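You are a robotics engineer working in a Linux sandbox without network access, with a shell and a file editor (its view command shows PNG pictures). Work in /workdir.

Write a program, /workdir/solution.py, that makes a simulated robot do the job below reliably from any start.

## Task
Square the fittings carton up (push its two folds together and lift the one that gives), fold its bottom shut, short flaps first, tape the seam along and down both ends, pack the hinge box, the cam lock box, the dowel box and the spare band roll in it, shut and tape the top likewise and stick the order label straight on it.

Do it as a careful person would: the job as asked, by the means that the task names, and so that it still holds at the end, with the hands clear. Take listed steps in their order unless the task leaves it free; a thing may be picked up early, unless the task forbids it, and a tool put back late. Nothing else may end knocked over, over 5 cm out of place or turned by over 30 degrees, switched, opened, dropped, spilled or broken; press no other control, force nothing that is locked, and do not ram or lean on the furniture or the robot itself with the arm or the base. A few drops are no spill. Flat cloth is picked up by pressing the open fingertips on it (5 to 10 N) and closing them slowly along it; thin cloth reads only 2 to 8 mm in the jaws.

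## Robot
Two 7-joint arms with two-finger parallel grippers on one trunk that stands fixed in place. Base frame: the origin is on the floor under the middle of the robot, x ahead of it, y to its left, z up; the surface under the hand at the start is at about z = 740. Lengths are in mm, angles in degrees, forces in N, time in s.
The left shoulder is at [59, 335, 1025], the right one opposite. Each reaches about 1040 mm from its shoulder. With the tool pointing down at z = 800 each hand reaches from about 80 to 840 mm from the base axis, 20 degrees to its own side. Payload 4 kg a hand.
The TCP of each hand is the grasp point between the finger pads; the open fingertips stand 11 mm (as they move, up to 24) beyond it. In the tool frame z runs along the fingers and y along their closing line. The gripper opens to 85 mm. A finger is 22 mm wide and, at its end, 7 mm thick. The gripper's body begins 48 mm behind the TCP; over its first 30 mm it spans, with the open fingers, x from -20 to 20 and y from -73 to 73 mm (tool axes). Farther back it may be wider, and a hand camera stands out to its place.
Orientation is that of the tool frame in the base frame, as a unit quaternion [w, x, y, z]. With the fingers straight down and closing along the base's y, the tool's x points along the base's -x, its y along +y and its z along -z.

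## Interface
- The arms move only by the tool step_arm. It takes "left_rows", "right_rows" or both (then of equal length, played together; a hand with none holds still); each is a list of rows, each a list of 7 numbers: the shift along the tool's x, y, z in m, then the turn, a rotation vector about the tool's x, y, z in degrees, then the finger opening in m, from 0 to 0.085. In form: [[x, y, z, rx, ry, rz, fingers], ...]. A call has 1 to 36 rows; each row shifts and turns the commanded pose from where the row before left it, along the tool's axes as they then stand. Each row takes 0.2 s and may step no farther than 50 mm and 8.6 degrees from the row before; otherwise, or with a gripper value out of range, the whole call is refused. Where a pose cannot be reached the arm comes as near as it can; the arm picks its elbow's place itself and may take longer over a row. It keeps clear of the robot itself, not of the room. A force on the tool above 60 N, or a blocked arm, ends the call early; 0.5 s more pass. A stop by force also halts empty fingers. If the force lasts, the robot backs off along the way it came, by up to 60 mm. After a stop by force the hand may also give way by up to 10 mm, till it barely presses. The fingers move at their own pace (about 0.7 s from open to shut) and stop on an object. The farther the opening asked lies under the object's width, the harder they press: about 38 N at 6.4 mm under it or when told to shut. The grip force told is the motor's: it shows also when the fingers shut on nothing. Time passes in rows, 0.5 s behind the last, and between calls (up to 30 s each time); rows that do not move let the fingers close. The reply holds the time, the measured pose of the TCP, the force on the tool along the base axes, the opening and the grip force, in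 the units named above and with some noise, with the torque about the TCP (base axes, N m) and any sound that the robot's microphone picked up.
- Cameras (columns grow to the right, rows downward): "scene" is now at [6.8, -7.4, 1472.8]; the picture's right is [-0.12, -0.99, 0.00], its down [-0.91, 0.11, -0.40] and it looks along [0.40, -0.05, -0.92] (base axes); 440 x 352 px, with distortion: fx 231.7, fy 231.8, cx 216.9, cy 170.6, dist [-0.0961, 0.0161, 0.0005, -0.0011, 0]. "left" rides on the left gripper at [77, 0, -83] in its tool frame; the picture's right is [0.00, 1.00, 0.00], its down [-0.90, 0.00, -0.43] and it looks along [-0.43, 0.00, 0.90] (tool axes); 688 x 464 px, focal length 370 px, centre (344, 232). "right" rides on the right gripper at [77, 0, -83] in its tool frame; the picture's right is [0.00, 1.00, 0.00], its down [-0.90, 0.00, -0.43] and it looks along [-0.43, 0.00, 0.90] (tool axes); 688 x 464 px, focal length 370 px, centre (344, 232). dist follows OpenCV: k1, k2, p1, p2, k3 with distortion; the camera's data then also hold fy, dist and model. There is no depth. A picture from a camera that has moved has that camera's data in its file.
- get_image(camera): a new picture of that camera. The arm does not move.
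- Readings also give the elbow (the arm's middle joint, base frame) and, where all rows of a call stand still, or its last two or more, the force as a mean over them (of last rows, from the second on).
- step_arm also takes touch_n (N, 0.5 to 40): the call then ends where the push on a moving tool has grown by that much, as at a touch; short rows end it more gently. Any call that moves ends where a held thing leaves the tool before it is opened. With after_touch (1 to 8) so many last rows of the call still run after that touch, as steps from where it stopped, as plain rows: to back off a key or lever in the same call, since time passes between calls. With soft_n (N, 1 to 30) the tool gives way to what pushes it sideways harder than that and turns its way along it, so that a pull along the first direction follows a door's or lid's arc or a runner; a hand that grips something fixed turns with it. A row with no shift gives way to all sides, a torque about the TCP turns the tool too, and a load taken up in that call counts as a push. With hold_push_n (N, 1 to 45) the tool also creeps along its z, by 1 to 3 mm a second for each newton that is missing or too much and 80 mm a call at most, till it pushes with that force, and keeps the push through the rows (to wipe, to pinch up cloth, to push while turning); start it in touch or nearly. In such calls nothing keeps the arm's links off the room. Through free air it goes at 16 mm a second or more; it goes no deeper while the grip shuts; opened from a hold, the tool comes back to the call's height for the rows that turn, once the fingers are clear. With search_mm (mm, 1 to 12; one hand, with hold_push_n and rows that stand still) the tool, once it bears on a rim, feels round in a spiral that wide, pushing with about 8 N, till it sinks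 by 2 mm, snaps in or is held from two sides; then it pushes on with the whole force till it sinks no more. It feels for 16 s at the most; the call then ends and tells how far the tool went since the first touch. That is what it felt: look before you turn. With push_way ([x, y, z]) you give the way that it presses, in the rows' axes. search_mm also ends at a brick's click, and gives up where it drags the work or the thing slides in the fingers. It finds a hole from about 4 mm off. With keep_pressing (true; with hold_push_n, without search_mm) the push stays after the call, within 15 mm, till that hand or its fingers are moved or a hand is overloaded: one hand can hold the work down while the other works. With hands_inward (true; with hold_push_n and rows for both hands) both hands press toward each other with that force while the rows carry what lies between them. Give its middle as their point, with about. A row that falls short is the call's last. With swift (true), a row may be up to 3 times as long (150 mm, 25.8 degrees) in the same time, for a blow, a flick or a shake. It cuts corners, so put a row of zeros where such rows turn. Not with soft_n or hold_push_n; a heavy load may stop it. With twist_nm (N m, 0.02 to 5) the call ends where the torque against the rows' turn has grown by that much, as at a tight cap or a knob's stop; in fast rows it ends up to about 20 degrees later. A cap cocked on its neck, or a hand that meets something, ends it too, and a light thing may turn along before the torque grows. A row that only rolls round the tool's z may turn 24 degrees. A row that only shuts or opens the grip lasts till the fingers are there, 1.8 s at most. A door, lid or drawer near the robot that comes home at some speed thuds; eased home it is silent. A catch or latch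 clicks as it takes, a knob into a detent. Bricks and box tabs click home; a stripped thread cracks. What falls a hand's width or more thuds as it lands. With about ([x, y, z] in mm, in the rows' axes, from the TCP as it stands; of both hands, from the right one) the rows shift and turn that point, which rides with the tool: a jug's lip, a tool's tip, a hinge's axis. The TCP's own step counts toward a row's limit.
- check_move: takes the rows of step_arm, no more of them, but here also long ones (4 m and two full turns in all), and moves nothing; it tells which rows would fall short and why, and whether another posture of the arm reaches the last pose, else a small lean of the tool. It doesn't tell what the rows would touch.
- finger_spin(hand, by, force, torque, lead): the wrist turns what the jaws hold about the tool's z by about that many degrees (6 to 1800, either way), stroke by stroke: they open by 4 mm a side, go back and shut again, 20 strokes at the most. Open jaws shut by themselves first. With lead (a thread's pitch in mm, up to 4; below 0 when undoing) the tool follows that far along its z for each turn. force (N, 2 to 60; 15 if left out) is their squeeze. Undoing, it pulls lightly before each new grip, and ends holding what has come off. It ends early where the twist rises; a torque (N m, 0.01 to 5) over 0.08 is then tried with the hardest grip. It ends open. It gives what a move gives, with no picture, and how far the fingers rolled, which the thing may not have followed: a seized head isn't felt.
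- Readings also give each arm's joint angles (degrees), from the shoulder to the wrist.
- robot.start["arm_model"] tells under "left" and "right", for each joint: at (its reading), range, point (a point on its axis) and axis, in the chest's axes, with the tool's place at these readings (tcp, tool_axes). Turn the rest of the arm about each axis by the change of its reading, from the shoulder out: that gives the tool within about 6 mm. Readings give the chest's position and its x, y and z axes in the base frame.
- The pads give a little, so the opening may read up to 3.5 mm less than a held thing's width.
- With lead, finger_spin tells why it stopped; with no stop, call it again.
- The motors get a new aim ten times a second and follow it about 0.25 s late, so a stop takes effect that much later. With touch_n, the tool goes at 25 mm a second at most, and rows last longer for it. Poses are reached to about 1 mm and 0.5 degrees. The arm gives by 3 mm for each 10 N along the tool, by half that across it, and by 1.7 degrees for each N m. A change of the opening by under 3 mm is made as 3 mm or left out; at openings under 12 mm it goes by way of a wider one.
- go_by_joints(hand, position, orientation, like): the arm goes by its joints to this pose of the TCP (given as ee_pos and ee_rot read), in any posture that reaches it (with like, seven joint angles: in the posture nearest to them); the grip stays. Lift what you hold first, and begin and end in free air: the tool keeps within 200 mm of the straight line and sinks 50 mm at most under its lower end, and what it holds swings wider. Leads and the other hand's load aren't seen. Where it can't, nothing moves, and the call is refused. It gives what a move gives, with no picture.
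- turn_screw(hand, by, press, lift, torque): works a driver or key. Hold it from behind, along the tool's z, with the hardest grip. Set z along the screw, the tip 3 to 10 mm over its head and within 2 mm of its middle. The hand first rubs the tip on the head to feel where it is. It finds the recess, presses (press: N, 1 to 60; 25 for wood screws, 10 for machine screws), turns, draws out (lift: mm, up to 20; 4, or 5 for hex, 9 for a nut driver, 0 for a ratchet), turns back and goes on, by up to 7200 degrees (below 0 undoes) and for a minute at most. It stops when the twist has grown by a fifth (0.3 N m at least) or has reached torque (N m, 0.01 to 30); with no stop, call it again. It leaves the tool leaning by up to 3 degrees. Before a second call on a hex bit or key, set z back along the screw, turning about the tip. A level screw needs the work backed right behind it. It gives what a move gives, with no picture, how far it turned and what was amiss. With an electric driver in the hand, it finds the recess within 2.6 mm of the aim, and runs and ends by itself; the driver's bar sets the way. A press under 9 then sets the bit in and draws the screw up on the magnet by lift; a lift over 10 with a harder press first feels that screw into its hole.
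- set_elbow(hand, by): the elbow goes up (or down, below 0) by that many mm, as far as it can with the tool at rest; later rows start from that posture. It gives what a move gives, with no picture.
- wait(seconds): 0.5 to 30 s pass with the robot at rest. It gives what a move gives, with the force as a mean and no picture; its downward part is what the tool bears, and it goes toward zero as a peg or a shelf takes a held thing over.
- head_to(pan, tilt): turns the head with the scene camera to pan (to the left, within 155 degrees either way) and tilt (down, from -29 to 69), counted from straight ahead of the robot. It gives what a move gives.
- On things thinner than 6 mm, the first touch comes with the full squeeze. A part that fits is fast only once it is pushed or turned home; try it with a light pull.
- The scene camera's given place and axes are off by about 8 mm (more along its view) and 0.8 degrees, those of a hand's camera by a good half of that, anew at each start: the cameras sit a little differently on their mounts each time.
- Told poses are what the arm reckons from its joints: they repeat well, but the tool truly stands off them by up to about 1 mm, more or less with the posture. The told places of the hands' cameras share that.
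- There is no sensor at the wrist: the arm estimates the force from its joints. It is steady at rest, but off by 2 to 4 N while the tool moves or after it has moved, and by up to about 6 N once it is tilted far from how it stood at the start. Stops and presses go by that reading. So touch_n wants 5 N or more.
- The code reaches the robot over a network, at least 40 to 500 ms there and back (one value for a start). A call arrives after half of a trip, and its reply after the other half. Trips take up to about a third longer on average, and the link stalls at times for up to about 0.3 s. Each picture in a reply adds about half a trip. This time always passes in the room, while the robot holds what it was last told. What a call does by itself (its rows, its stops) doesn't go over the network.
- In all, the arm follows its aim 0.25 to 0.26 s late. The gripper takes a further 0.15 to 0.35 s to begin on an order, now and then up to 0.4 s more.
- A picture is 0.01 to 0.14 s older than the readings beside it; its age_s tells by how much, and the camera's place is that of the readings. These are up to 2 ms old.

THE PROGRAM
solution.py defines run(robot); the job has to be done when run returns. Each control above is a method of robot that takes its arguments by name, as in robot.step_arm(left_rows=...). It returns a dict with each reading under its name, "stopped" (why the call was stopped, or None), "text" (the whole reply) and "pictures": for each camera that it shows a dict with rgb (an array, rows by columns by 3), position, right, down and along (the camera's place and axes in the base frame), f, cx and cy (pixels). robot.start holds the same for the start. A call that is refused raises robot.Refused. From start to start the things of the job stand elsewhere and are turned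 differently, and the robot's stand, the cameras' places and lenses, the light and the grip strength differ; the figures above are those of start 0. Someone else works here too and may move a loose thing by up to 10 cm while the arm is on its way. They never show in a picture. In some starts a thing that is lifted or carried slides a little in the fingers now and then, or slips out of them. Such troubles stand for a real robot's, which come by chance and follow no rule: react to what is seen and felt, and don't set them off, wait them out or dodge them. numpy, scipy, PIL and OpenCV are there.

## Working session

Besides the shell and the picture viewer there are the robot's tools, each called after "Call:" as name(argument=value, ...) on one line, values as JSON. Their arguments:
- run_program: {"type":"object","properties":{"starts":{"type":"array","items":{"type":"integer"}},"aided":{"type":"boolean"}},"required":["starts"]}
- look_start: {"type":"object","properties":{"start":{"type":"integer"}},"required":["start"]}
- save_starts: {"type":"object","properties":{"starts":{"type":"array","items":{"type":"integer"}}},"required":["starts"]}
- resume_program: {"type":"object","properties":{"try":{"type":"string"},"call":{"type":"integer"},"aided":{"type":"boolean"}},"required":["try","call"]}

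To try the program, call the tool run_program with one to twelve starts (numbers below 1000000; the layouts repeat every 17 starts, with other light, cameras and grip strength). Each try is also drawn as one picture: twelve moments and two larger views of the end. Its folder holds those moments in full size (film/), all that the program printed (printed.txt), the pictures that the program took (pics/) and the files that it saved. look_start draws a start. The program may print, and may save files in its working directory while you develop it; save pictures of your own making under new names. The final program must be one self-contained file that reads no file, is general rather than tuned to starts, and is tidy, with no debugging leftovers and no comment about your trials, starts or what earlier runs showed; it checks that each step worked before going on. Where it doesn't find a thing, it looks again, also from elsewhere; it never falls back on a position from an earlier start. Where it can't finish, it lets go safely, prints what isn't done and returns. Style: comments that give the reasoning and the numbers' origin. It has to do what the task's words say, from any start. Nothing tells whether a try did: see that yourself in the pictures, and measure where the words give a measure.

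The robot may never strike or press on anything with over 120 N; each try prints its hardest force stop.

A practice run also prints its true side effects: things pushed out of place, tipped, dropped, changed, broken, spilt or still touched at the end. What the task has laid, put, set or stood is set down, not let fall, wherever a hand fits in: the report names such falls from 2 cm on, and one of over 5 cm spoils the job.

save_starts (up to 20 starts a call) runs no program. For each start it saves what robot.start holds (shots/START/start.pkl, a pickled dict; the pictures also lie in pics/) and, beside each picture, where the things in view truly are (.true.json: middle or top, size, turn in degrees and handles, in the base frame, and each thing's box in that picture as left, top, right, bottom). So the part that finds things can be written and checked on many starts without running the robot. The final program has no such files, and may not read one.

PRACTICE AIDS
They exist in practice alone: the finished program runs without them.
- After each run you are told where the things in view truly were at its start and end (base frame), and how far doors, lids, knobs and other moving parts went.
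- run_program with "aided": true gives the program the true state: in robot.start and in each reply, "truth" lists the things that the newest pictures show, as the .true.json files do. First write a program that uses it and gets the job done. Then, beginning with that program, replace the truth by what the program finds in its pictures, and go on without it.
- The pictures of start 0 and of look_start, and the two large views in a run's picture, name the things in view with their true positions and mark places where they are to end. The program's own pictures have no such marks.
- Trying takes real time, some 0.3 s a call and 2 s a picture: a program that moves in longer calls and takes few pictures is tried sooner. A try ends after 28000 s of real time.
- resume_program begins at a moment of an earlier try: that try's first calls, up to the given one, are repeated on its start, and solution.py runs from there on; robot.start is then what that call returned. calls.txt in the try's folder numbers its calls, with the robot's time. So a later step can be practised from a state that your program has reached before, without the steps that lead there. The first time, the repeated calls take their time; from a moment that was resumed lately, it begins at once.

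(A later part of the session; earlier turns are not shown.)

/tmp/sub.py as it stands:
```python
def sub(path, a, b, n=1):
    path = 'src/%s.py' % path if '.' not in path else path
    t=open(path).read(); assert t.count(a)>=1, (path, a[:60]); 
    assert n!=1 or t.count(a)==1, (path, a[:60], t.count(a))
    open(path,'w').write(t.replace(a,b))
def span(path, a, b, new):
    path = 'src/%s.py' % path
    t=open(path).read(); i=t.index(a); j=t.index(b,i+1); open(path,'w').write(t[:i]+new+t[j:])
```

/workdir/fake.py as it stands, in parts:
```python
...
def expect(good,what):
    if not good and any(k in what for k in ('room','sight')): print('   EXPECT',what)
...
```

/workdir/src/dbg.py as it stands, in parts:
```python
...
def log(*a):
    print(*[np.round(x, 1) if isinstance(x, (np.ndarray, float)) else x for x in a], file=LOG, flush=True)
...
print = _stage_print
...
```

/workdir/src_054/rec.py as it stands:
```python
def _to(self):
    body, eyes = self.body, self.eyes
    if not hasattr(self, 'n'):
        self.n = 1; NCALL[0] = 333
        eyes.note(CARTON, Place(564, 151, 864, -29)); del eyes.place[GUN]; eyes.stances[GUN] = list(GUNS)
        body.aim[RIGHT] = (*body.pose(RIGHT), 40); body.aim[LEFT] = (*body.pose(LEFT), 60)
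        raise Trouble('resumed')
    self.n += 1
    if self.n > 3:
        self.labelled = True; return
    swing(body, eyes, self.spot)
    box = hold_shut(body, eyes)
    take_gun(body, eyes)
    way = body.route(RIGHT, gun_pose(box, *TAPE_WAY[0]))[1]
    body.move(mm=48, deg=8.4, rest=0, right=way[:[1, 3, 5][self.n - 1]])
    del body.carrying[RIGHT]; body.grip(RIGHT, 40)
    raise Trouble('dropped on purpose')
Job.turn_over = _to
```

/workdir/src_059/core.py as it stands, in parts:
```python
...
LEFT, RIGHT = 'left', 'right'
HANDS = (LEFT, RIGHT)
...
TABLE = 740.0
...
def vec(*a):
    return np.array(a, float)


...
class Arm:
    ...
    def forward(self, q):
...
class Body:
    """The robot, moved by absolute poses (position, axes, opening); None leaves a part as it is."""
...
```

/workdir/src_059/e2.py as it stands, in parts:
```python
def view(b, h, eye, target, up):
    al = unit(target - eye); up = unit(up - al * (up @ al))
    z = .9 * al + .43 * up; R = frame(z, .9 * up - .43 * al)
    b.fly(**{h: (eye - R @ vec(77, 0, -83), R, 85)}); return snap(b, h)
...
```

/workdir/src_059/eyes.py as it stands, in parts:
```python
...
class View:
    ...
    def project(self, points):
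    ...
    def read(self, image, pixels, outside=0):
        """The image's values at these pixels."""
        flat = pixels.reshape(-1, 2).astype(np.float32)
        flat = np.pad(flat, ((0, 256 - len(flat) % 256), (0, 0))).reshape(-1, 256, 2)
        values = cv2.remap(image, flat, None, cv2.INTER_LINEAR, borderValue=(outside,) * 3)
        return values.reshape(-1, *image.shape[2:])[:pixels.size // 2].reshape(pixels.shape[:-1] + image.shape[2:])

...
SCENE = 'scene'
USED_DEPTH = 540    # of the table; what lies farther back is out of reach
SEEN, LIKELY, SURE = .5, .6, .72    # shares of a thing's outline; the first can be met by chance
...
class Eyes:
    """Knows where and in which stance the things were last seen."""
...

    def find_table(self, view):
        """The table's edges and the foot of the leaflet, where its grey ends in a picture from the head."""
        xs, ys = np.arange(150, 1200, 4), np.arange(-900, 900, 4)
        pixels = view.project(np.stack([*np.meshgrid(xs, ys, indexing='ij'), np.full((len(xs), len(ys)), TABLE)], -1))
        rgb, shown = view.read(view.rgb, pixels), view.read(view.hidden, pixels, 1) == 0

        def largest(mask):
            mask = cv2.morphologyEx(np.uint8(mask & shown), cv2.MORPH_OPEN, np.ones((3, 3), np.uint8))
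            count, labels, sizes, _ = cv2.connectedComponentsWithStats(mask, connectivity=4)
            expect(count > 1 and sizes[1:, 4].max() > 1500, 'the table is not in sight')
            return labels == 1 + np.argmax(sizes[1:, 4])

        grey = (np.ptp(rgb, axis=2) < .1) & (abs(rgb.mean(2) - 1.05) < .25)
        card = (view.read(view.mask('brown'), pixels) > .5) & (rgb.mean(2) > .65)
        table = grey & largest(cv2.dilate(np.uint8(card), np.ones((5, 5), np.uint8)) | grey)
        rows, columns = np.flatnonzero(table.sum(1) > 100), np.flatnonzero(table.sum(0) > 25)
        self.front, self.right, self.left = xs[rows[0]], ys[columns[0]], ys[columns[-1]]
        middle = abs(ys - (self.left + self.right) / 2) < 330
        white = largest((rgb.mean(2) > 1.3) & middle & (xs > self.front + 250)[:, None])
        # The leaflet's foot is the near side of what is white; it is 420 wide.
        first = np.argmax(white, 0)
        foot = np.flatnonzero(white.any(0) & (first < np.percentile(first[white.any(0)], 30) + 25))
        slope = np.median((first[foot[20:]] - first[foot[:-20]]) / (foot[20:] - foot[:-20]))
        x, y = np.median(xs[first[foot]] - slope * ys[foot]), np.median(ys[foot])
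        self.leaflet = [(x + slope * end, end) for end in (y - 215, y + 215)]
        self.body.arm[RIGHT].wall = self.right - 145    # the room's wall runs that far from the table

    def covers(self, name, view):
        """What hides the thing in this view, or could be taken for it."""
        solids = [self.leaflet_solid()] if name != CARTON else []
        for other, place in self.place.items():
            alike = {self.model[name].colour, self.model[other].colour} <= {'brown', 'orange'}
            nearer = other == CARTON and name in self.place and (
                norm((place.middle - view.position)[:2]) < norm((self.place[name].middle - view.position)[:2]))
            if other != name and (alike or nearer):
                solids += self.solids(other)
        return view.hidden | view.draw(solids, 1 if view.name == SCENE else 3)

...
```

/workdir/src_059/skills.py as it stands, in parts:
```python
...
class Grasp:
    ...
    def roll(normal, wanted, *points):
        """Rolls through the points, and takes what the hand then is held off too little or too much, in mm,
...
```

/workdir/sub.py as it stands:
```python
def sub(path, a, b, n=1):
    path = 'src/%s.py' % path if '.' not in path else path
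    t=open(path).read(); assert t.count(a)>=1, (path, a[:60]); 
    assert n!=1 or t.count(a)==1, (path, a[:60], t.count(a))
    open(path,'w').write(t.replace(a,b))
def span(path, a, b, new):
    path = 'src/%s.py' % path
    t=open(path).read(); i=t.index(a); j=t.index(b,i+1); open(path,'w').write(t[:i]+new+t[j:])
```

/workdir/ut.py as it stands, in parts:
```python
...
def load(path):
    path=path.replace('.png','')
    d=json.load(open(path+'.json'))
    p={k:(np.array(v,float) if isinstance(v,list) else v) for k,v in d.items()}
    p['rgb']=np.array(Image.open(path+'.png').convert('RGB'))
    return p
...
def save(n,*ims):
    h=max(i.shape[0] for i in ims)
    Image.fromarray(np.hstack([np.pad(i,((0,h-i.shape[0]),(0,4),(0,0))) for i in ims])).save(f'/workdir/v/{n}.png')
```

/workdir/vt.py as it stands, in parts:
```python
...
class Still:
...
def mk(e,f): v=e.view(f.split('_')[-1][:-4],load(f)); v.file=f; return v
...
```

View /workdir/v/a.png

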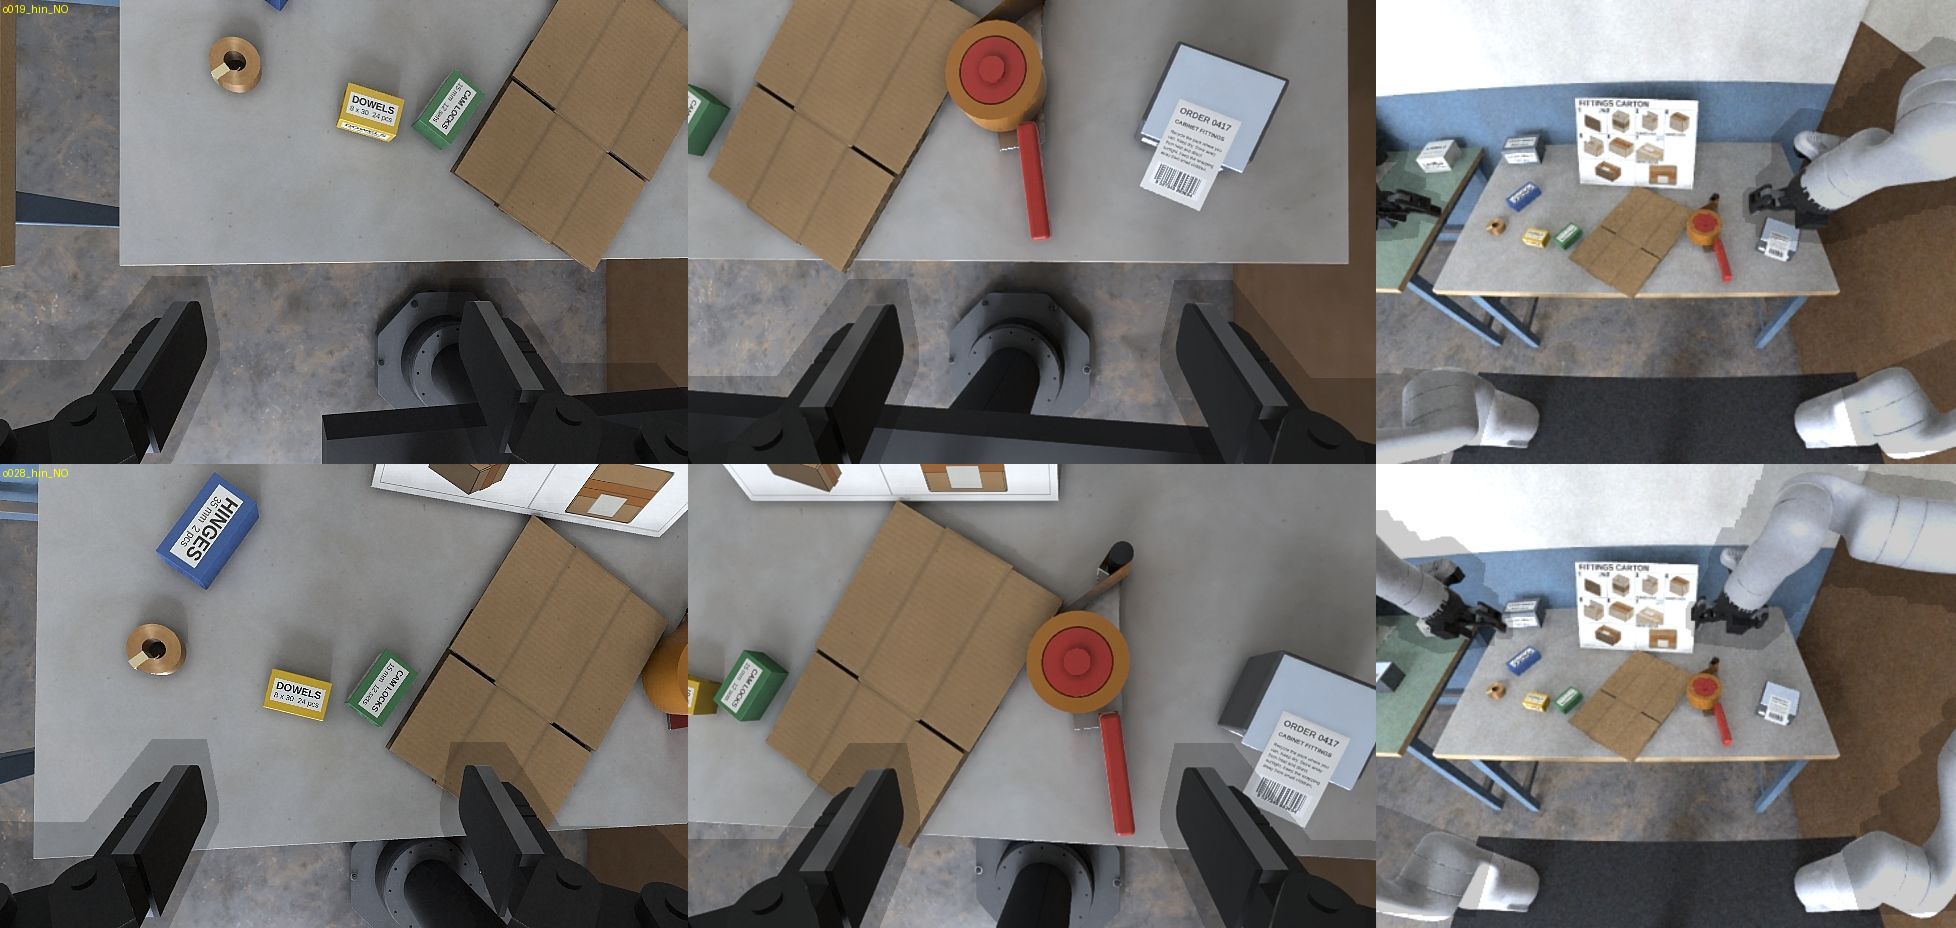

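```bash
cd /workdir; for d in runs/05[4-9]*; do echo "$(( ${d##*start} % 17 )) ${d##*/} $(grep '^table' $d/log.txt | sed 's/np.float64//g; s/{.*//; s/\.[0-9]*//g')"; done | sort -n | tr -d '()[],' | awk '{printf "%s | ", $0; if (NR%2==0) print ""}'; echo; cat tables.json | head -c 600; cat t15.py | head -40; cat runs/059_start35/pics/008_scene.json | head -c 700
```

```text
0 054_start0 table 282 -704 500 723 -251 744 179  | 0 056_start0 table 282 -704 500 723 -251 744 179  | 
0 058_start17 table 286 -700 500 721 -245 742 185  | 1 054_start1 table 386 -492 680 792 -97 835 333  | 
1 058_start18 table 386 -492 700 795 -97 838 333  | 1 059_start35 table 170 -500 816 791 -99 834 331  | 
2 054_start2 table 438 -544 648 909 -195 844 235  | 2 056_start2 table 438 -540 648 907 -185 843 245  | 
2 059_start36 table 434 -548 652 910 -207 845 223  | 3 054_start3 table 334 -652 552 797 -189 754 241  | 
3 058_start20 table 334 -652 552 796 -191 753 239  | 4 055_start4 table 486 -500 696 963 -29 941 401  | 
4 056_start4 table 482 -500 696 962 -5 940 425  | 4 058_start21 table 486 -500 688 968 -89 946 341  | 
5 054_start5 table 338 -640 548 754 -247 754 183  | 5 058_start22 table 334 -644 552 758 -245 758 185  | 
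6 054_start6 table 438 -540 644 879 -99 900 331  | 6 058_start23 table 434 -548 656 873 -93 916 337  | 
7 055_start7 table 438 -596 596 827 -273 848 157  | 7 056_start7 table 438 -596 596 827 -273 848 157  | 
7 058_start24 table 438 -592 588 826 -273 848 157  | 7 059_start41 table 438 -592 600 818 -277 861 153  | 
8 056_start8 table 386 -644 548 844 -287 823 143  | 8 058_start25 table 386 -644 544 846 -285 817 145  | 
8 059_start42 table 386 -648 544 845 -293 824 137  | 9 055_start9 table 438 -484 692 898 -1 855 429  | 
9 056_start9 table 438 -484 692 898 -1 855 429  | 9 059_start43 table 438 -488 696 900 -1 857 429  | 
10 055_start10 table 386 -588 596 804 -197 814 233  | 10 056_start10 table 386 -588 596 810 -197 810 233  | 
10 059_start44 table 382 -604 604 810 -197 810 233  | 11 055_start11 table 438 -544 644 865 -47 908 383  | 
11 056_start11 table 438 -544 644 865 -47 908 383  | 11 059_start45 table 438 -544 652 866 -43 909 387  | 
12 056_start12 table 334 -648 548 758 -251 758 179  | 12 059_start46 table 330 -656 556 762 -241 762 189  | 
13 055_start13 table 438 -592 596 885 -95 799 335  | 13 056_start13 table 438 -592 596 885 -93 799 337  | 
13 059_start47 table 442 -584 592 885 -89 799 341  | 14 056_start14 table 382 -600 600 869 -199 848 231  | 
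14 059_start48 table 386 -600 596 869 -197 848 233  | 15 054_start15 table 434 -688 496 913 -293 870 137  | 
15 056_start15 table 434 -688 496 912 -293 869 137  | 15 058_start32 table 438 -692 496 914 -269 866 161  | 
15 059_start49 table 438 -700 500 904 -205 884 225  | 16 054_start16 table 334 -596 604 819 -217 776 213  | 
16 058_start33 table 338 -592 596 818 -219 775 211  | 16 059_start50 table 334 -600 600 821 -219 778 211  | 

[[282, -704, 496, [[724, -247], [745, 183]]], [386, -492, 708, [[792, -99], [835, 331]]], [438, -544, 656, [[855, -144], [855, 286]]], [335, -652, 548, [[788, -252], [788, 178]]], [482, -496, 704, [[961, -5], [939, 425]]], [347, -644, 556, [[788, -244], [788, 186]]], [419, -552, 648, [[882, -152], [882, 278]]], [429, -576, 624, [[835, -176], [835, 254]]], [386, -644, 556, [[844, -287], [823, 143]]], [438, -488, 712, [[899, -3], [856, 427]]], [381, -576, 624, [[815, -176], [815, 254]]], [429, -576, 624, [[890, -176], [890, 254]]], [334, -648, 552, [[758, -251], [758, 179]]], [438, -592, 608, [[from t9 import *
exec(open('src/skills.py').read())
from multiprocessing import Pool
solids=[(ROLL - HANDLE_AXIS * Z - USUAL.point) @ USUAL.axes]
def one(n):
    run=f'058_start{n}'; b,e=setup(run,n); L=open(f'runs/{run}/log.txt').read()
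    T=[(float(a),float(c)) for a,c in re.findall(r'true gun: dx (\S+) z at centre \S+ turn (\S+)',L)]
    fs=sorted(glob.glob(f'runs/{run}/pics/*_right.png'),key=lambda f:int(f.split('/')[-1].split('_')[0])); put(b,fs[1]); mk(e,fs[1]); out=[]
    for f in fs:
        im=load(f)['rgb'].astype(float); c=im[40:120,160:280].mean((0,1)); d=im[20:60,20:60].mean((0,1))
        if not (c[0]>2*c[1] and im[150:200,150:300,0].mean()>2*im[150:200,150:300,1].mean()): continue
        put(b,f,22); v=mk(e,f); p,R=b.pose(RIGHT); v.hidden=v.draw([p+s@R.T for s in hand_parts(22)],10); row=[]
        for sy in (.001,.3,2):
            m=Model('orange',lambda dx,dz,t,dy:[p+(s@turned(Y,t).T+(dx,dy,dz))@R.T for s in solids],0,360,(0,0,0,0),(6,.1,8,sy),[(0,0,12,0),(0,0,-12,0)])
            _,val,sh,lk=fit(m,Place(0,0,0,0),[v],[v.hidden],(),(14,8,4,3,2),(1e-3,)*3); row+=[val[0],val[2],sh*100,val[3]]
        out.append([p[2]<790]+row)
    if len(out)!=len(T): return n,len(out),len(T),None
    err=[]
    for o,t in zip(out,T):
        r=np.reshape(o[1:],(3,4))
        if o[0]: lev=r.copy(); t0=t
        else: err.append(np.c_[r[:,0]-lev[:,0]-t[0]+t0[0], r[:,1]-lev[:,1]-t[1]+t0[1], r[:,2], r[:,3]])
    return n,len(out),len(T),np.array(err)
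np.set_printoptions(precision=1,suppress=True,linewidth=170)
R=Pool(4).map(one,(17,18,20,21,22,23,24,25,32,33))
for n,a,c,err in R:
    print(n,a,c,*([] if err is None else ['dx',abs(err[:,:,0]).max(0),'turn',abs(err[:,:,1]).max(0),'share',err[:,:,2].min(0),'dy',err[:,2,3].mean().round(1)]))
{"position": [25.6, 0.1, 1491.0], "right": [0.0016, -1.0, 0.0], "down": [-0.7876, -0.0012, -0.6162], "along": [0.6162, 0.001, -0.7876], "f": 221.5, "cx": 216.9, "cy": 170.6, "fy": 221.7, "dist": [-0.0961, 0.0161, 0.0005, -0.0011, 0], "model": "radial", "age_s": 0.041}
```

```bash
cd /workdir; cat t9.py | head -40; ls shots | wc -l; ls shots | sort -n | tr '\n' ' '
```

```text
from vt import *
import ut
def rect(f, g, z, flip=False):
    p=load(f); us=np.arange(-130,215,.4); ws=np.arange(95,-65,-.4)
    U,W=np.meshgrid(us,ws); P=g.put(np.stack([U,W*(-1 if flip else 1),np.full_like(U,z)],-1))
    uv=ut.proj(p,P).astype(np.float32); im=cv2.remap(p['rgb'],uv[...,0],uv[...,1],cv2.INTER_CUBIC); o=im.copy()
    for u in range(-120,215,20): cv2.line(o,(int((u+130)/.4),0),(int((u+130)/.4),999),(0,255,255),1); cv2.putText(im,str(u),(int((u+130)/.4),10),0,.35,(255,255,0))
    for w in range(-60,95,20): cv2.line(o,(0,int((95-w)/.4)),(999,int((95-w)/.4)),(0,255,255),1); cv2.putText(im,str(w),(0,int((95-w)/.4)),0,.35,(255,255,0))
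    return cv2.addWeighted(im,.85,o,.15,0)
def setup(run, n):
    b=Body(Still(n)); e=Eyes(b)
    t=open(f'runs/{run}/log.txt').read().strip().split('\n')[-1]
    m=re.match(r'table (\S+) (\S+) (\S+) (\[.*\]) (\{.*)',t); e.front,e.right,e.left=map(int,m.groups()[:3]); e.leaflet=eval(m[4]); 
    for k,v in eval(m[5]).items(): e.error[k][:]=v
    return b,e
def views(b,e,run,*ks):
    fs=[glob.glob(f'runs/{run}/pics/{k:03d}_*.png')[0] for k in ks]; out=[]
    for f in fs:
        if 'scene' not in f: put(b,f)
        out.append(mk(e,f))
    return out
if __name__=='__main__':
    b,e=setup('050_start6',6); vs=views(b,e,'050_start6',311,312,313); e.stances[GUN]=[UPSIDE_DOWN]; e.model[GUN]=UPSIDE_DOWN
    print(e.see(GUN,vs), e.place[GUN].middle, e.place[GUN].yaw); g=e.place[GUN]; g=Place(*g.at(30),g.yaw)
    a=rect('runs/050_start6/pics/312_right.png',g,58,True)
    b,e=setup('054_start2',2); vs=views(b,e,'054_start2',18); print(vs[0].file, e.see(GUN,vs)); c=rect(vs[0].file,e.place[GUN],55)
    from PIL import Image; Image.fromarray(np.vstack([a,c])).save('v/a.png')
17
0 1 2 3 4 5 6 7 8 9 10 11 12 13 14 15 16 
```

```bash
cd /workdir; cat vt.py; cat src/rec.py | head -30; cat runs/059_start35/calls.txt | sed -n 1,8p | cut -c1-200
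```

```text
import os; os.environ['OMP_NUM_THREADS']='1'; os.environ['OPENBLAS_NUM_THREADS']='1'
import glob,json,time,sys,pickle,re
from ut import load,save
exec(''.join(open('/workdir/src/%s.py'%f).read() for f in ('core','eyes')))
class Still:
    class Refused(Exception): pass
    def __init__(s,n): s.start=pickle.load(open(f'/workdir/shots/{n%17}/start.pkl','rb'))
def put(b,f,opening=85):
    p=load(f); h=f.split('_')[-1][:-4]
    R=np.column_stack([-.903*p['down']-.43*p['along'],p['right'],-.43*p['down']+.903*p['along']]); R=matrix(rotvec(R)); P=p['position']-R@vec(77,0,-83)
    q=b.joints(h); p0,R0=b.pose(h); b.aim[h]=(p0,R0,85)
    for pose in b.route(h,(P,R))[1]: q,_=b.arm[h].follow(q,pose)
    x,y,z,w=Rotation.from_matrix(R).as_quat(); b.now.update({h+'_ee_pos':P,h+'_ee_rot':[w,x,y,z],h+'_joint angles':q,h+'_opening':opening})
def mk(e,f): v=e.view(f.split('_')[-1][:-4],load(f)); v.file=f; return v
def show(v,solids,colour=None,s=1,reach=3,hidden=None):
    hidden=v.hidden if hidden is None else hidden
    im=cv2.resize(np.uint8(np.clip(v.rgb*140,0,255)),None,fx=s,fy=s,interpolation=cv2.INTER_CUBIC)
    im[cv2.resize(hidden,im.shape[1::-1])>0]//=2
    for q in solids: cv2.polylines(im,[cv2.convexHull(np.int32(((v.project(q)+.5)*s-.5)*8))],True,(0,255,255),1,cv2.LINE_AA,3)
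    if colour:
        for p in v.edges(solids,colour,reach,hidden)[0][2]: cv2.circle(im,tuple(np.int32(((p+.5)*s-.5)*8)),8,(255,0,255),-1,cv2.LINE_AA,3)
    return im
def true_place(T,n):
    t=T[{GUN:'red tape gun'}.get(n,n)]; p=Place(*t['centre'],t['yaw'])
    if n==CARTON: return Place(*p.at(75),p.yaw)
    if n==GUN: return Place(*p.at(-42,-18.4),p.yaw)
    return p.but(yaw=p.yaw+90) if n==LABEL else p
_tape = Job.tape
def _to(self):
    body, eyes = self.body, self.eyes
    if not hasattr(self, 'n'):
        self.n = 0; self.rng = int(body.now['left_ee_pos'][0] * 1000) % 1000
    self.n += 1
    if self.n > 4:
        self.labelled = True; return
    rng = np.random.default_rng(self.rng + self.n)
    box = hold_shut(body, eyes)
    take_gun(body, eyes)
    way = body.route(RIGHT, gun_pose(box, *TAPE_WAY[0]))[1]
    k = int(rng.integers(0, 5))
    if k: body.move(mm=48, deg=8.4, rest=0, right=way[:k])
    del body.carrying[RIGHT]; body.move(rest=0, right=(None, None, 30)); log('DROP', k)
    try: body.move(mm=48, deg=8.4, right=way[k])
    except Trouble: pass
    self.let_go()
    self.take_stock()
    log('RECOVERED')
Job.tape = _to
1 1.1 s head_to
2 2.4 s step_arm
3 6.6 s go_by_joints
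4 11.5 s go_by_joints
5 17.4 s step_arm
6 17.5 s get_image
7 21.1 s step_arm
8 21.3 s get_image
```

Call:
save_starts(starts=[1003,1004,1005,1006,1007,1008,1009,1010,1011,1012,1013,1014,1015,1016,1017,1018,1019,1020,1021,1022])

```text
shots/1003: start.pkl, pics/000_scene.true.json, pics/000_right.true.json, pics/000_left.true.json
shots/1004: start.pkl, pics/000_scene.true.json, pics/000_right.true.json, pics/000_left.true.json
shots/1005: start.pkl, pics/000_scene.true.json, pics/000_right.true.json, pics/000_left.true.json
shots/1006: start.pkl, pics/000_scene.true.json, pics/000_right.true.json, pics/000_left.true.json
shots/1007: start.pkl, pics/000_scene.true.json, pics/000_right.true.json, pics/000_left.true.json
shots/1008: start.pkl, pics/000_scene.true.json, pics/000_right.true.json, pics/000_left.true.json
shots/1009: start.pkl, pics/000_scene.true.json, pics/000_right.true.json, pics/000_left.true.json
shots/1010: start.pkl, pics/000_scene.true.json, pics/000_right.true.json, pics/000_left.true.json
shots/1011: start.pkl, pics/000_scene.true.json, pics/000_right.true.json, pics/000_left.true.json
shots/1012: start.pkl, pics/000_scene.true.json, pics/000_right.true.json, pics/000_left.true.json
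shots/1013: start.pkl, pics/000_scene.true.json, pics/000_right.true.json, pics/000_left.true.json
shots/1014: start.pkl, pics/000_scene.true.json, pics/000_right.true.json, pics/000_left.true.json
shots/1015: start.pkl, pics/000_scene.true.json, pics/000_right.true.json, pics/000_left.true.json
shots/1016: start.pkl, pics/000_scene.true.json, pics/000_right.true.json, pics/000_left.true.json
shots/1017: start.pkl, pics/000_scene.true.json, pics/000_right.true.json, pics/000_left.true.json
shots/1018: start.pkl, pics/000_scene.true.json, pics/000_right.true.json, pics/000_left.true.json
shots/1019: start.pkl, pics/000_scene.true.json, pics/000_right.true.json, pics/000_left.true.json
shots/1020: start.pkl, pics/000_scene.true.json, pics/000_right.true.json, pics/000_left.true.json
shots/1021: start.pkl, pics/000_scene.true.json, pics/000_right.true.json, pics/000_left.true.json
shots/1022: start.pkl, pics/000_scene.true.json, pics/000_right.true.json, pics/000_left.true.json
```

```bash
cd /workdir; cat > t16.py <<'EOF'
from t9 import *
exec(open('src/skills.py').read())
def first_scene(d):
    n=int(d.split('start')[-1]); b=Body(Still(n)); e=Eyes(b)
    l=[x for x in open(d+'/log.txt') if ' survey:' in x or 'by_joints' in x or 'see carton' in x]
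    l=l[:[k for k,x in enumerate(l) if 'see carton' in x][0]]
    q={}
    for x in l:
        hs=re.findall(r' ([lr])\[',x.split('|')[0]); js=re.findall(r'\[([-\d ]+)\]',x.split('#')[-1])
        for h,j in zip(hs,js): q[{'l':LEFT,'r':RIGHT}[h]]=vec(*map(float,j.split()))
    for h in HANDS:
        p,R,_,_=b.arm[h].forward(q[h]); x,y,z,w=Rotation.from_matrix(R).as_quat(); b.now.update({h+'_ee_pos':p,h+'_ee_rot':[w,x,y,z],h+'_joint angles':q[h]})
    f=sorted(glob.glob(d+'/pics/*_scene.png'))[1]
    return b,e,mk(e,f)
DS={int(d.split('start')[-1]):d for d in sorted(glob.glob('runs/0[56][0-9]_start*')) if int(d[5:8])>=54}
if __name__=='__main__':
    ims=[]
    for n in (35,1,18,49,21,23,6,44,32,46,41,5):
        b,e,v=first_scene(DS[n])
        xs, ys = np.arange(150, 1200, 4), np.arange(-900, 900, 4)
        pixels = v.project(np.stack([*np.meshgrid(xs, ys, indexing='ij'), np.full((len(xs), len(ys)), TABLE)], -1))
        rgb=v.read(v.rgb,pixels); im=np.uint8(np.clip(rgb*150,0,255))[::-1,::-1]
        ims.append(im)
    from PIL import Image; Image.fromarray(np.vstack([np.hstack(ims[k:k+4]) for k in (0,4,8)])).save('v/a.png')
EOF
python3 t16.py
```

```text
Traceback (most recent call last):
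  File "/workdir/t16.py", line 19, in <module>
    b,e,v=first_scene(DS[n])
          ~~~~~~~~~~~^^^^^^^
  File "/workdir/t16.py", line 13, in first_scene
    f=sorted(glob.glob(d+'/pics/*_scene.png'))[1]
      ~~~~~~~~~~~~~~~~~~~~~~~~~~~~~~~~~~~~~~~~^^^
IndexError: list index out of range
```

View /workdir/v/a.png

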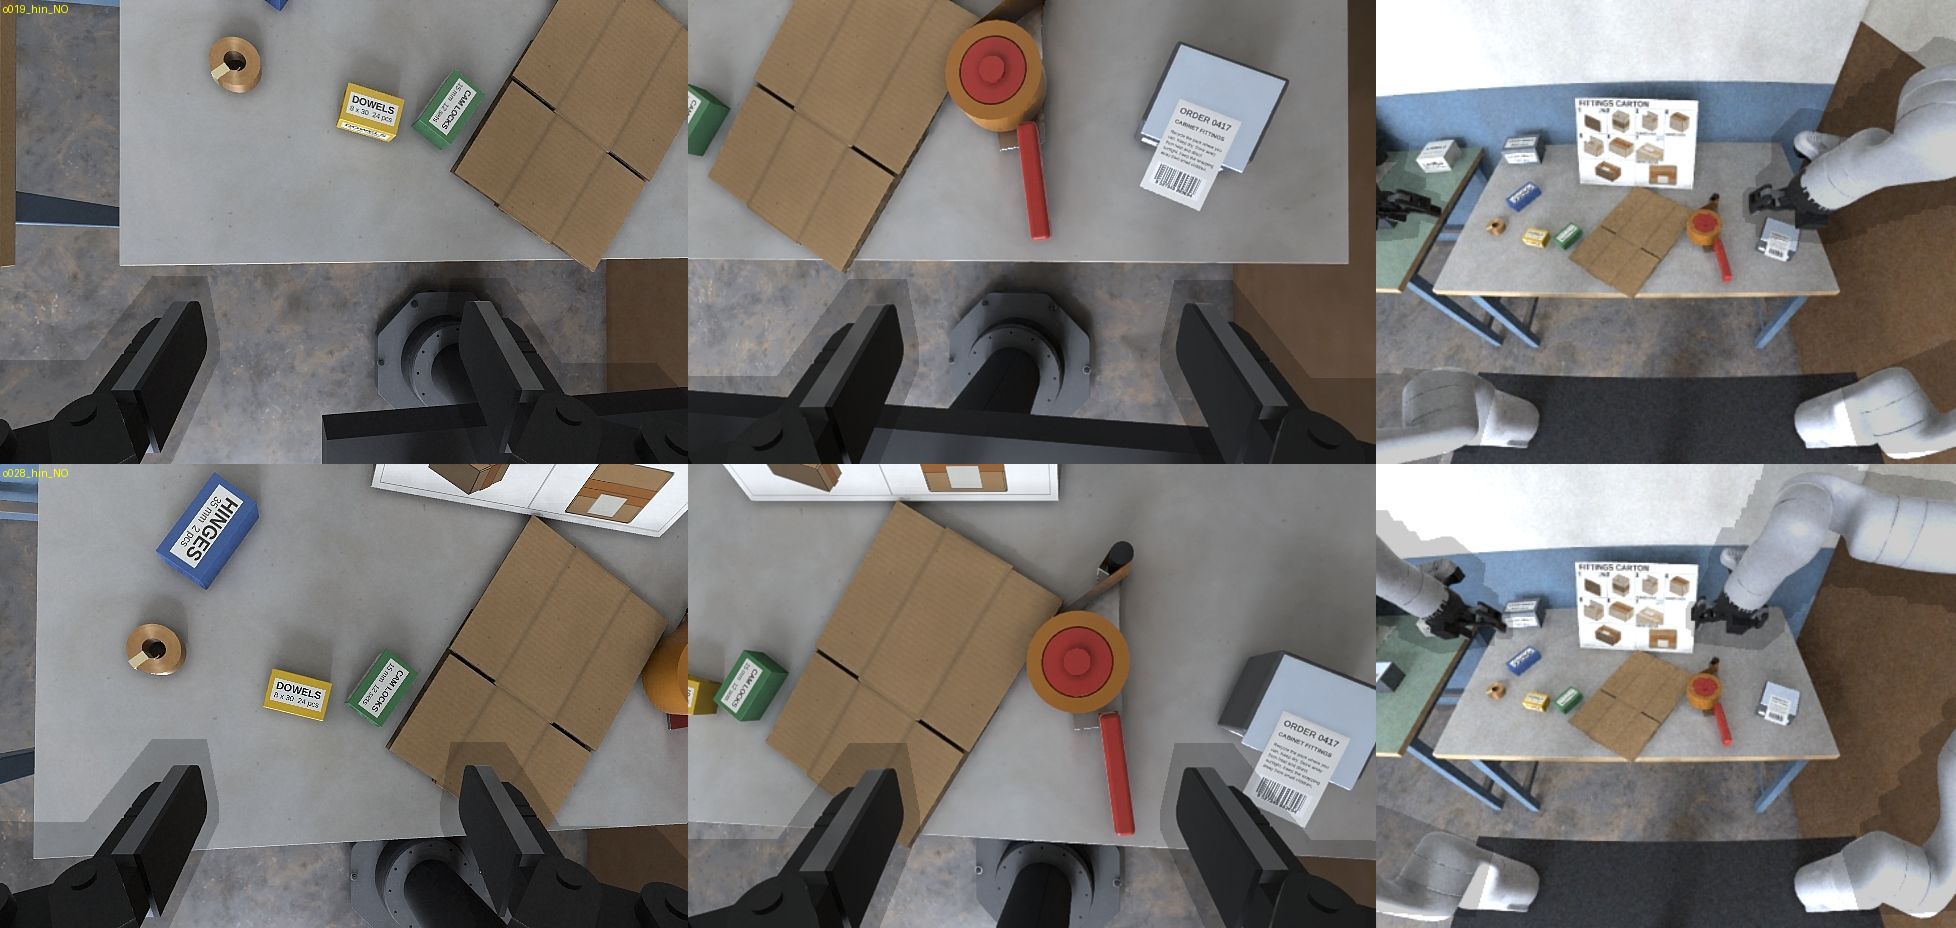

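```bash
cd /workdir; sed -i "s/if int(d\[5:8\])>=54}/if int(d[5:8])>=54 and len(glob.glob(d+'\/pics\/*_scene.png'))>1 and 'survey' in open(d+'\/log.txt').read()}/; s/for n in (35,1,18,49,21,23,6,44,32,46,41,5):/print(list(DS))\n    for n in list(DS)[-12:]:/" t16.py; rm v/a.png; python3 t16.py && python3 -c "
from PIL import Image; i=Image.open('v/a.png'); print(i.size)"
```

```text
[17, 18, 20, 21, 22, 23, 24, 25, 32, 33, 35, 36, 41, 42, 43, 44, 45, 46, 47, 48, 49, 50]
(1800, 789)
```

View /workdir/v/a.png

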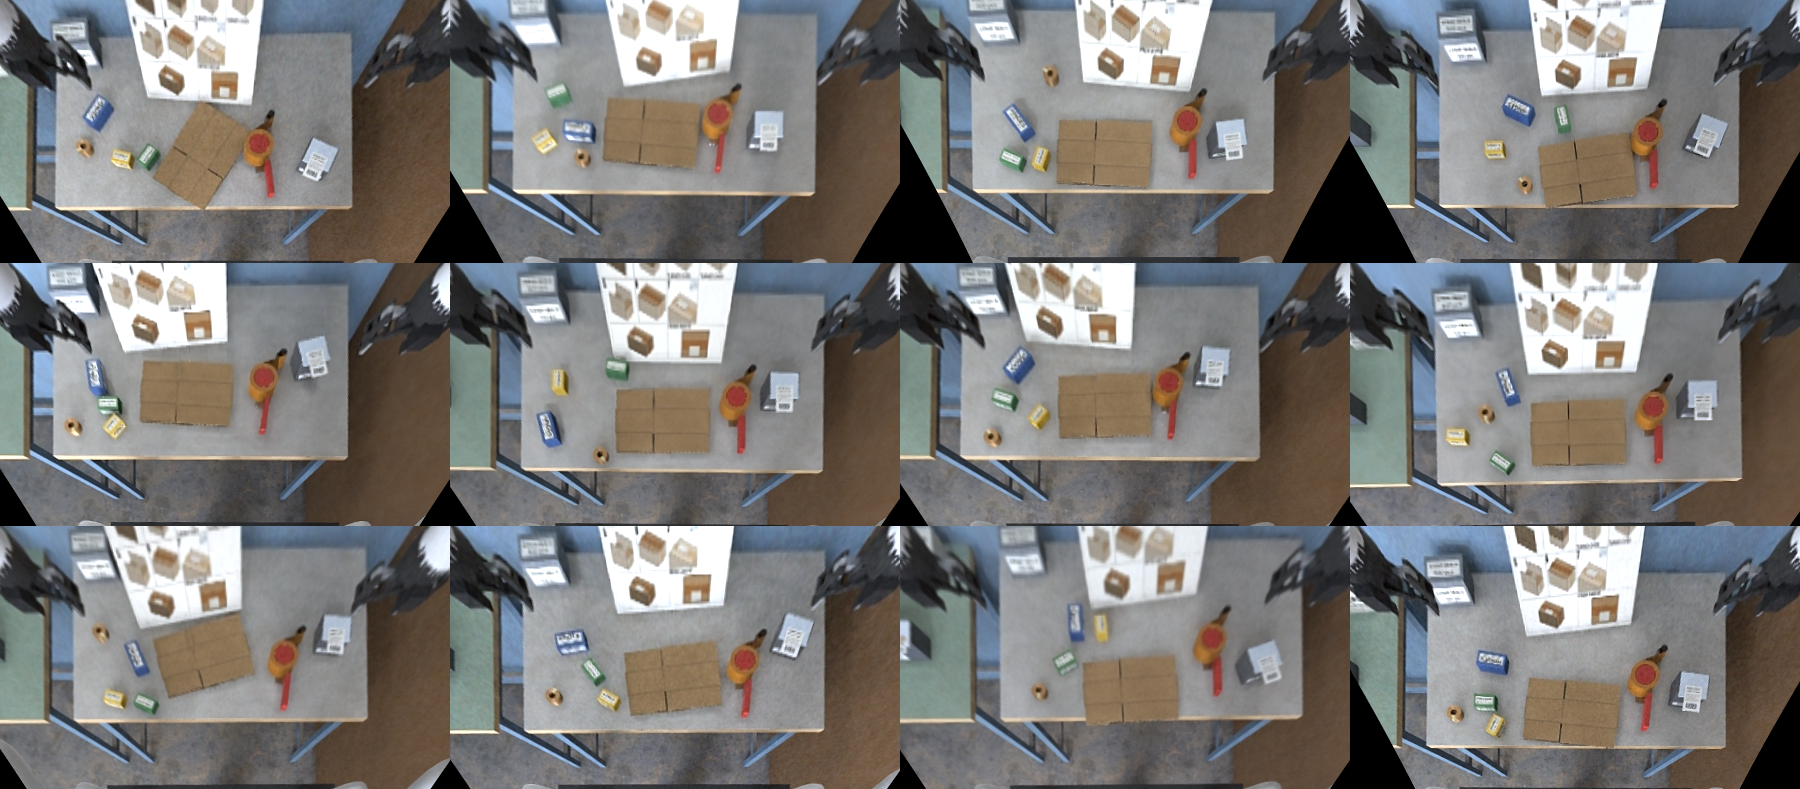

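```bash
cd /workdir; cat > ed.py <<'EOF'
from sub import *
span('eyes', '''    def find_table(self, view):''', '''    def covers(self''', '''    def find_table(self, view):
        """The table's edges and the leaflet's foot: straight lines in a picture from the head, laid flat at 4 mm a pixel."""
        xs, ys = np.arange(150, 1200, 4), np.arange(-900, 900, 4)

        def laid_flat(slope=0):
            x, y = np.meshgrid(xs, ys, indexing='ij')
            return view.read(view.rgb, view.project(np.stack([x + slope * y, y, np.full(x.shape, TABLE)], -1)))

        def rise(image, axis, before, after):
            """How much brighter that many pixels after each are than that many before it."""
            return (np.mean([np.roll(image, -k - 1, axis) for k in range(after)], 0)
                    - np.mean([np.roll(image, k + 1, axis) for k in range(before)], 0))

        # The floor may be as grey as the table, but the front edge between them is a thin strip of pale wood.
        rgb = laid_flat()
        wood = rgb[:, abs(ys) < 450] @ (2, 0, -1)
        strip = np.percentile(wood - np.maximum(np.roll(wood, 5, 0), np.roll(wood, -5, 0)), 60, 1)[xs < 700]
        expect(strip.max() > .1, 'the table is not in sight')
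        front = strip.argmax() + 2
        side = np.median(rise(rgb[front:front + 70].min(2), 1, 4, 4), 0)
        right = np.argmax(side[:-TABLE_WIDTH // 4] - side[TABLE_WIDTH // 4:])
        self.front, self.right, self.left = xs[front], ys[right], ys[right] + TABLE_WIDTH
        self.body.arm[RIGHT].wall = self.right - 145    # the room's wall runs that far from the table
        feet = []
        for slope in np.arange(-.3, .31, .02):
            white = np.clip(laid_flat(slope)[..., 0], 1, 1.3)
            foot = cv2.blur(rise(white, 0, 10, 3), (LEAFLET_WIDTH // 4, 1))
            foot *= (abs(xs - self.front - 450) < 200)[:, None] & (abs(ys - (self.left + self.right) / 2) < 350)
            row, column = np.unravel_index(foot.argmax(), foot.shape)
            feet.append((foot.max(), xs[row], ys[column], slope))
        _, x, y, slope = max(feet)
        self.leaflet = [(x + slope * end, end) for end in (y - LEAFLET_WIDTH / 2, y + LEAFLET_WIDTH / 2)]

''')
sub('eyes', '''USED_DEPTH = 540 ''', '''TABLE_WIDTH, LEAFLET_WIDTH = 1200, 430      # the leaflet is an A3 sheet
USED_DEPTH = 540 ''')
EOF
python3 ed.py; cat > t17.py <<'EOF'
from t16 import *
out={}
def rep(n,e,v,tag=''):
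    t=time.time()
    try: e.find_table(v); s='%d%s:%d %d|%d %d %d'%(n,tag,e.front,e.right,*np.mean(e.leaflet,0),e.leaflet[1][0]-e.leaflet[0][0])
    except Trouble as x: s='%d NO'%n
    out.setdefault(n%17,[]).append(s); return time.time()-t
for n,d in DS.items():
    b,e,v=first_scene(d); t=rep(n,e,v,'*')
for f in sorted(glob.glob('shots/*/start.pkl')):
    n=int(f.split('/')[1]); r=Still(0); r.start=pickle.load(open(f,'rb')); b=Body(r); e=Eyes(b); rep(n,e,e.view(SCENE,r.start['pictures']['scene']))
for k in sorted(out): print('  '.join(out[k]))
print(t)
EOF
python3 t17.py
```

```text
17*:290 -688|733 -12 17  0:294 -712|744 -36 17  1003:282 -900|720 -24 25  1020:286 -900|725 -16 25
18*:386 -504|810 112 34  35*:374 -516|796 100 25  1:390 -304|802 52 68  1004:398 -304|843 -52 -8  1021:382 -508|814 112 17
36*:438 -560|883 -8 -68  1005:434 -304|891 16 -77  1022:430 -544|870 0 -60  2:434 -552|882 0 -77
20*:334 -656|776 16 -34  1006:334 -636|763 32 -34  3:338 -648|784 24 -34
21*:466 -496|926 120 -25  1007:502 -304|990 120 -25  4:470 -304|934 100 -34
22*:330 -644|746 -24 0  1008:342 -660|761 -40 8  5:350 -648|812 -28 -94
23*:442 -544|914 128 43  1009:430 -544|870 112 34  6:422 -304|884 100 -8
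24*:434 -604|834 -52 25  41*:442 -596|854 -48 34  1010:422 -592|807 -20 60  7:430 -584|836 -28 25
25*:378 -660|817 -88 -17  42*:382 -660|830 -80 -25  1011:370 -644|933 -176 -17  8:390 -656|838 -8 -17
43*:426 -496|862 192 -42  1012:434 -304|872 280 -51  9:450 -484|892 252 -42
44*:378 -592|801 -20 8  10:382 -304|817 -52 -25  1013:382 -588|810 44 -77
45*:426 -540|872 184 43  1014:442 -548|908 232 34  11:434 -304|877 144 34
46*:334 -664|758 -32 -8  1015:342 -660|730 -40 77  12:322 -660|747 -40 -17
47*:430 -572|830 132 -77  1016:414 -604|818 120 -86  13:426 -612|812 164 -77
48*:386 -600|864 16 -34  1017:390 -588|858 28 -51  14:378 -592|852 24 -25
32*:422 -704|868 -84 -51  49*:438 -708|901 -80 -60  1018:422 -900|864 40 -60  15:438 -900|879 -136 8
33*:334 -596|798 -8 -51  50*:322 -608|783 -12 -51  1019:334 -600|791 -16 -51  16:330 -572|782 72 -42
0.707705020904541
```

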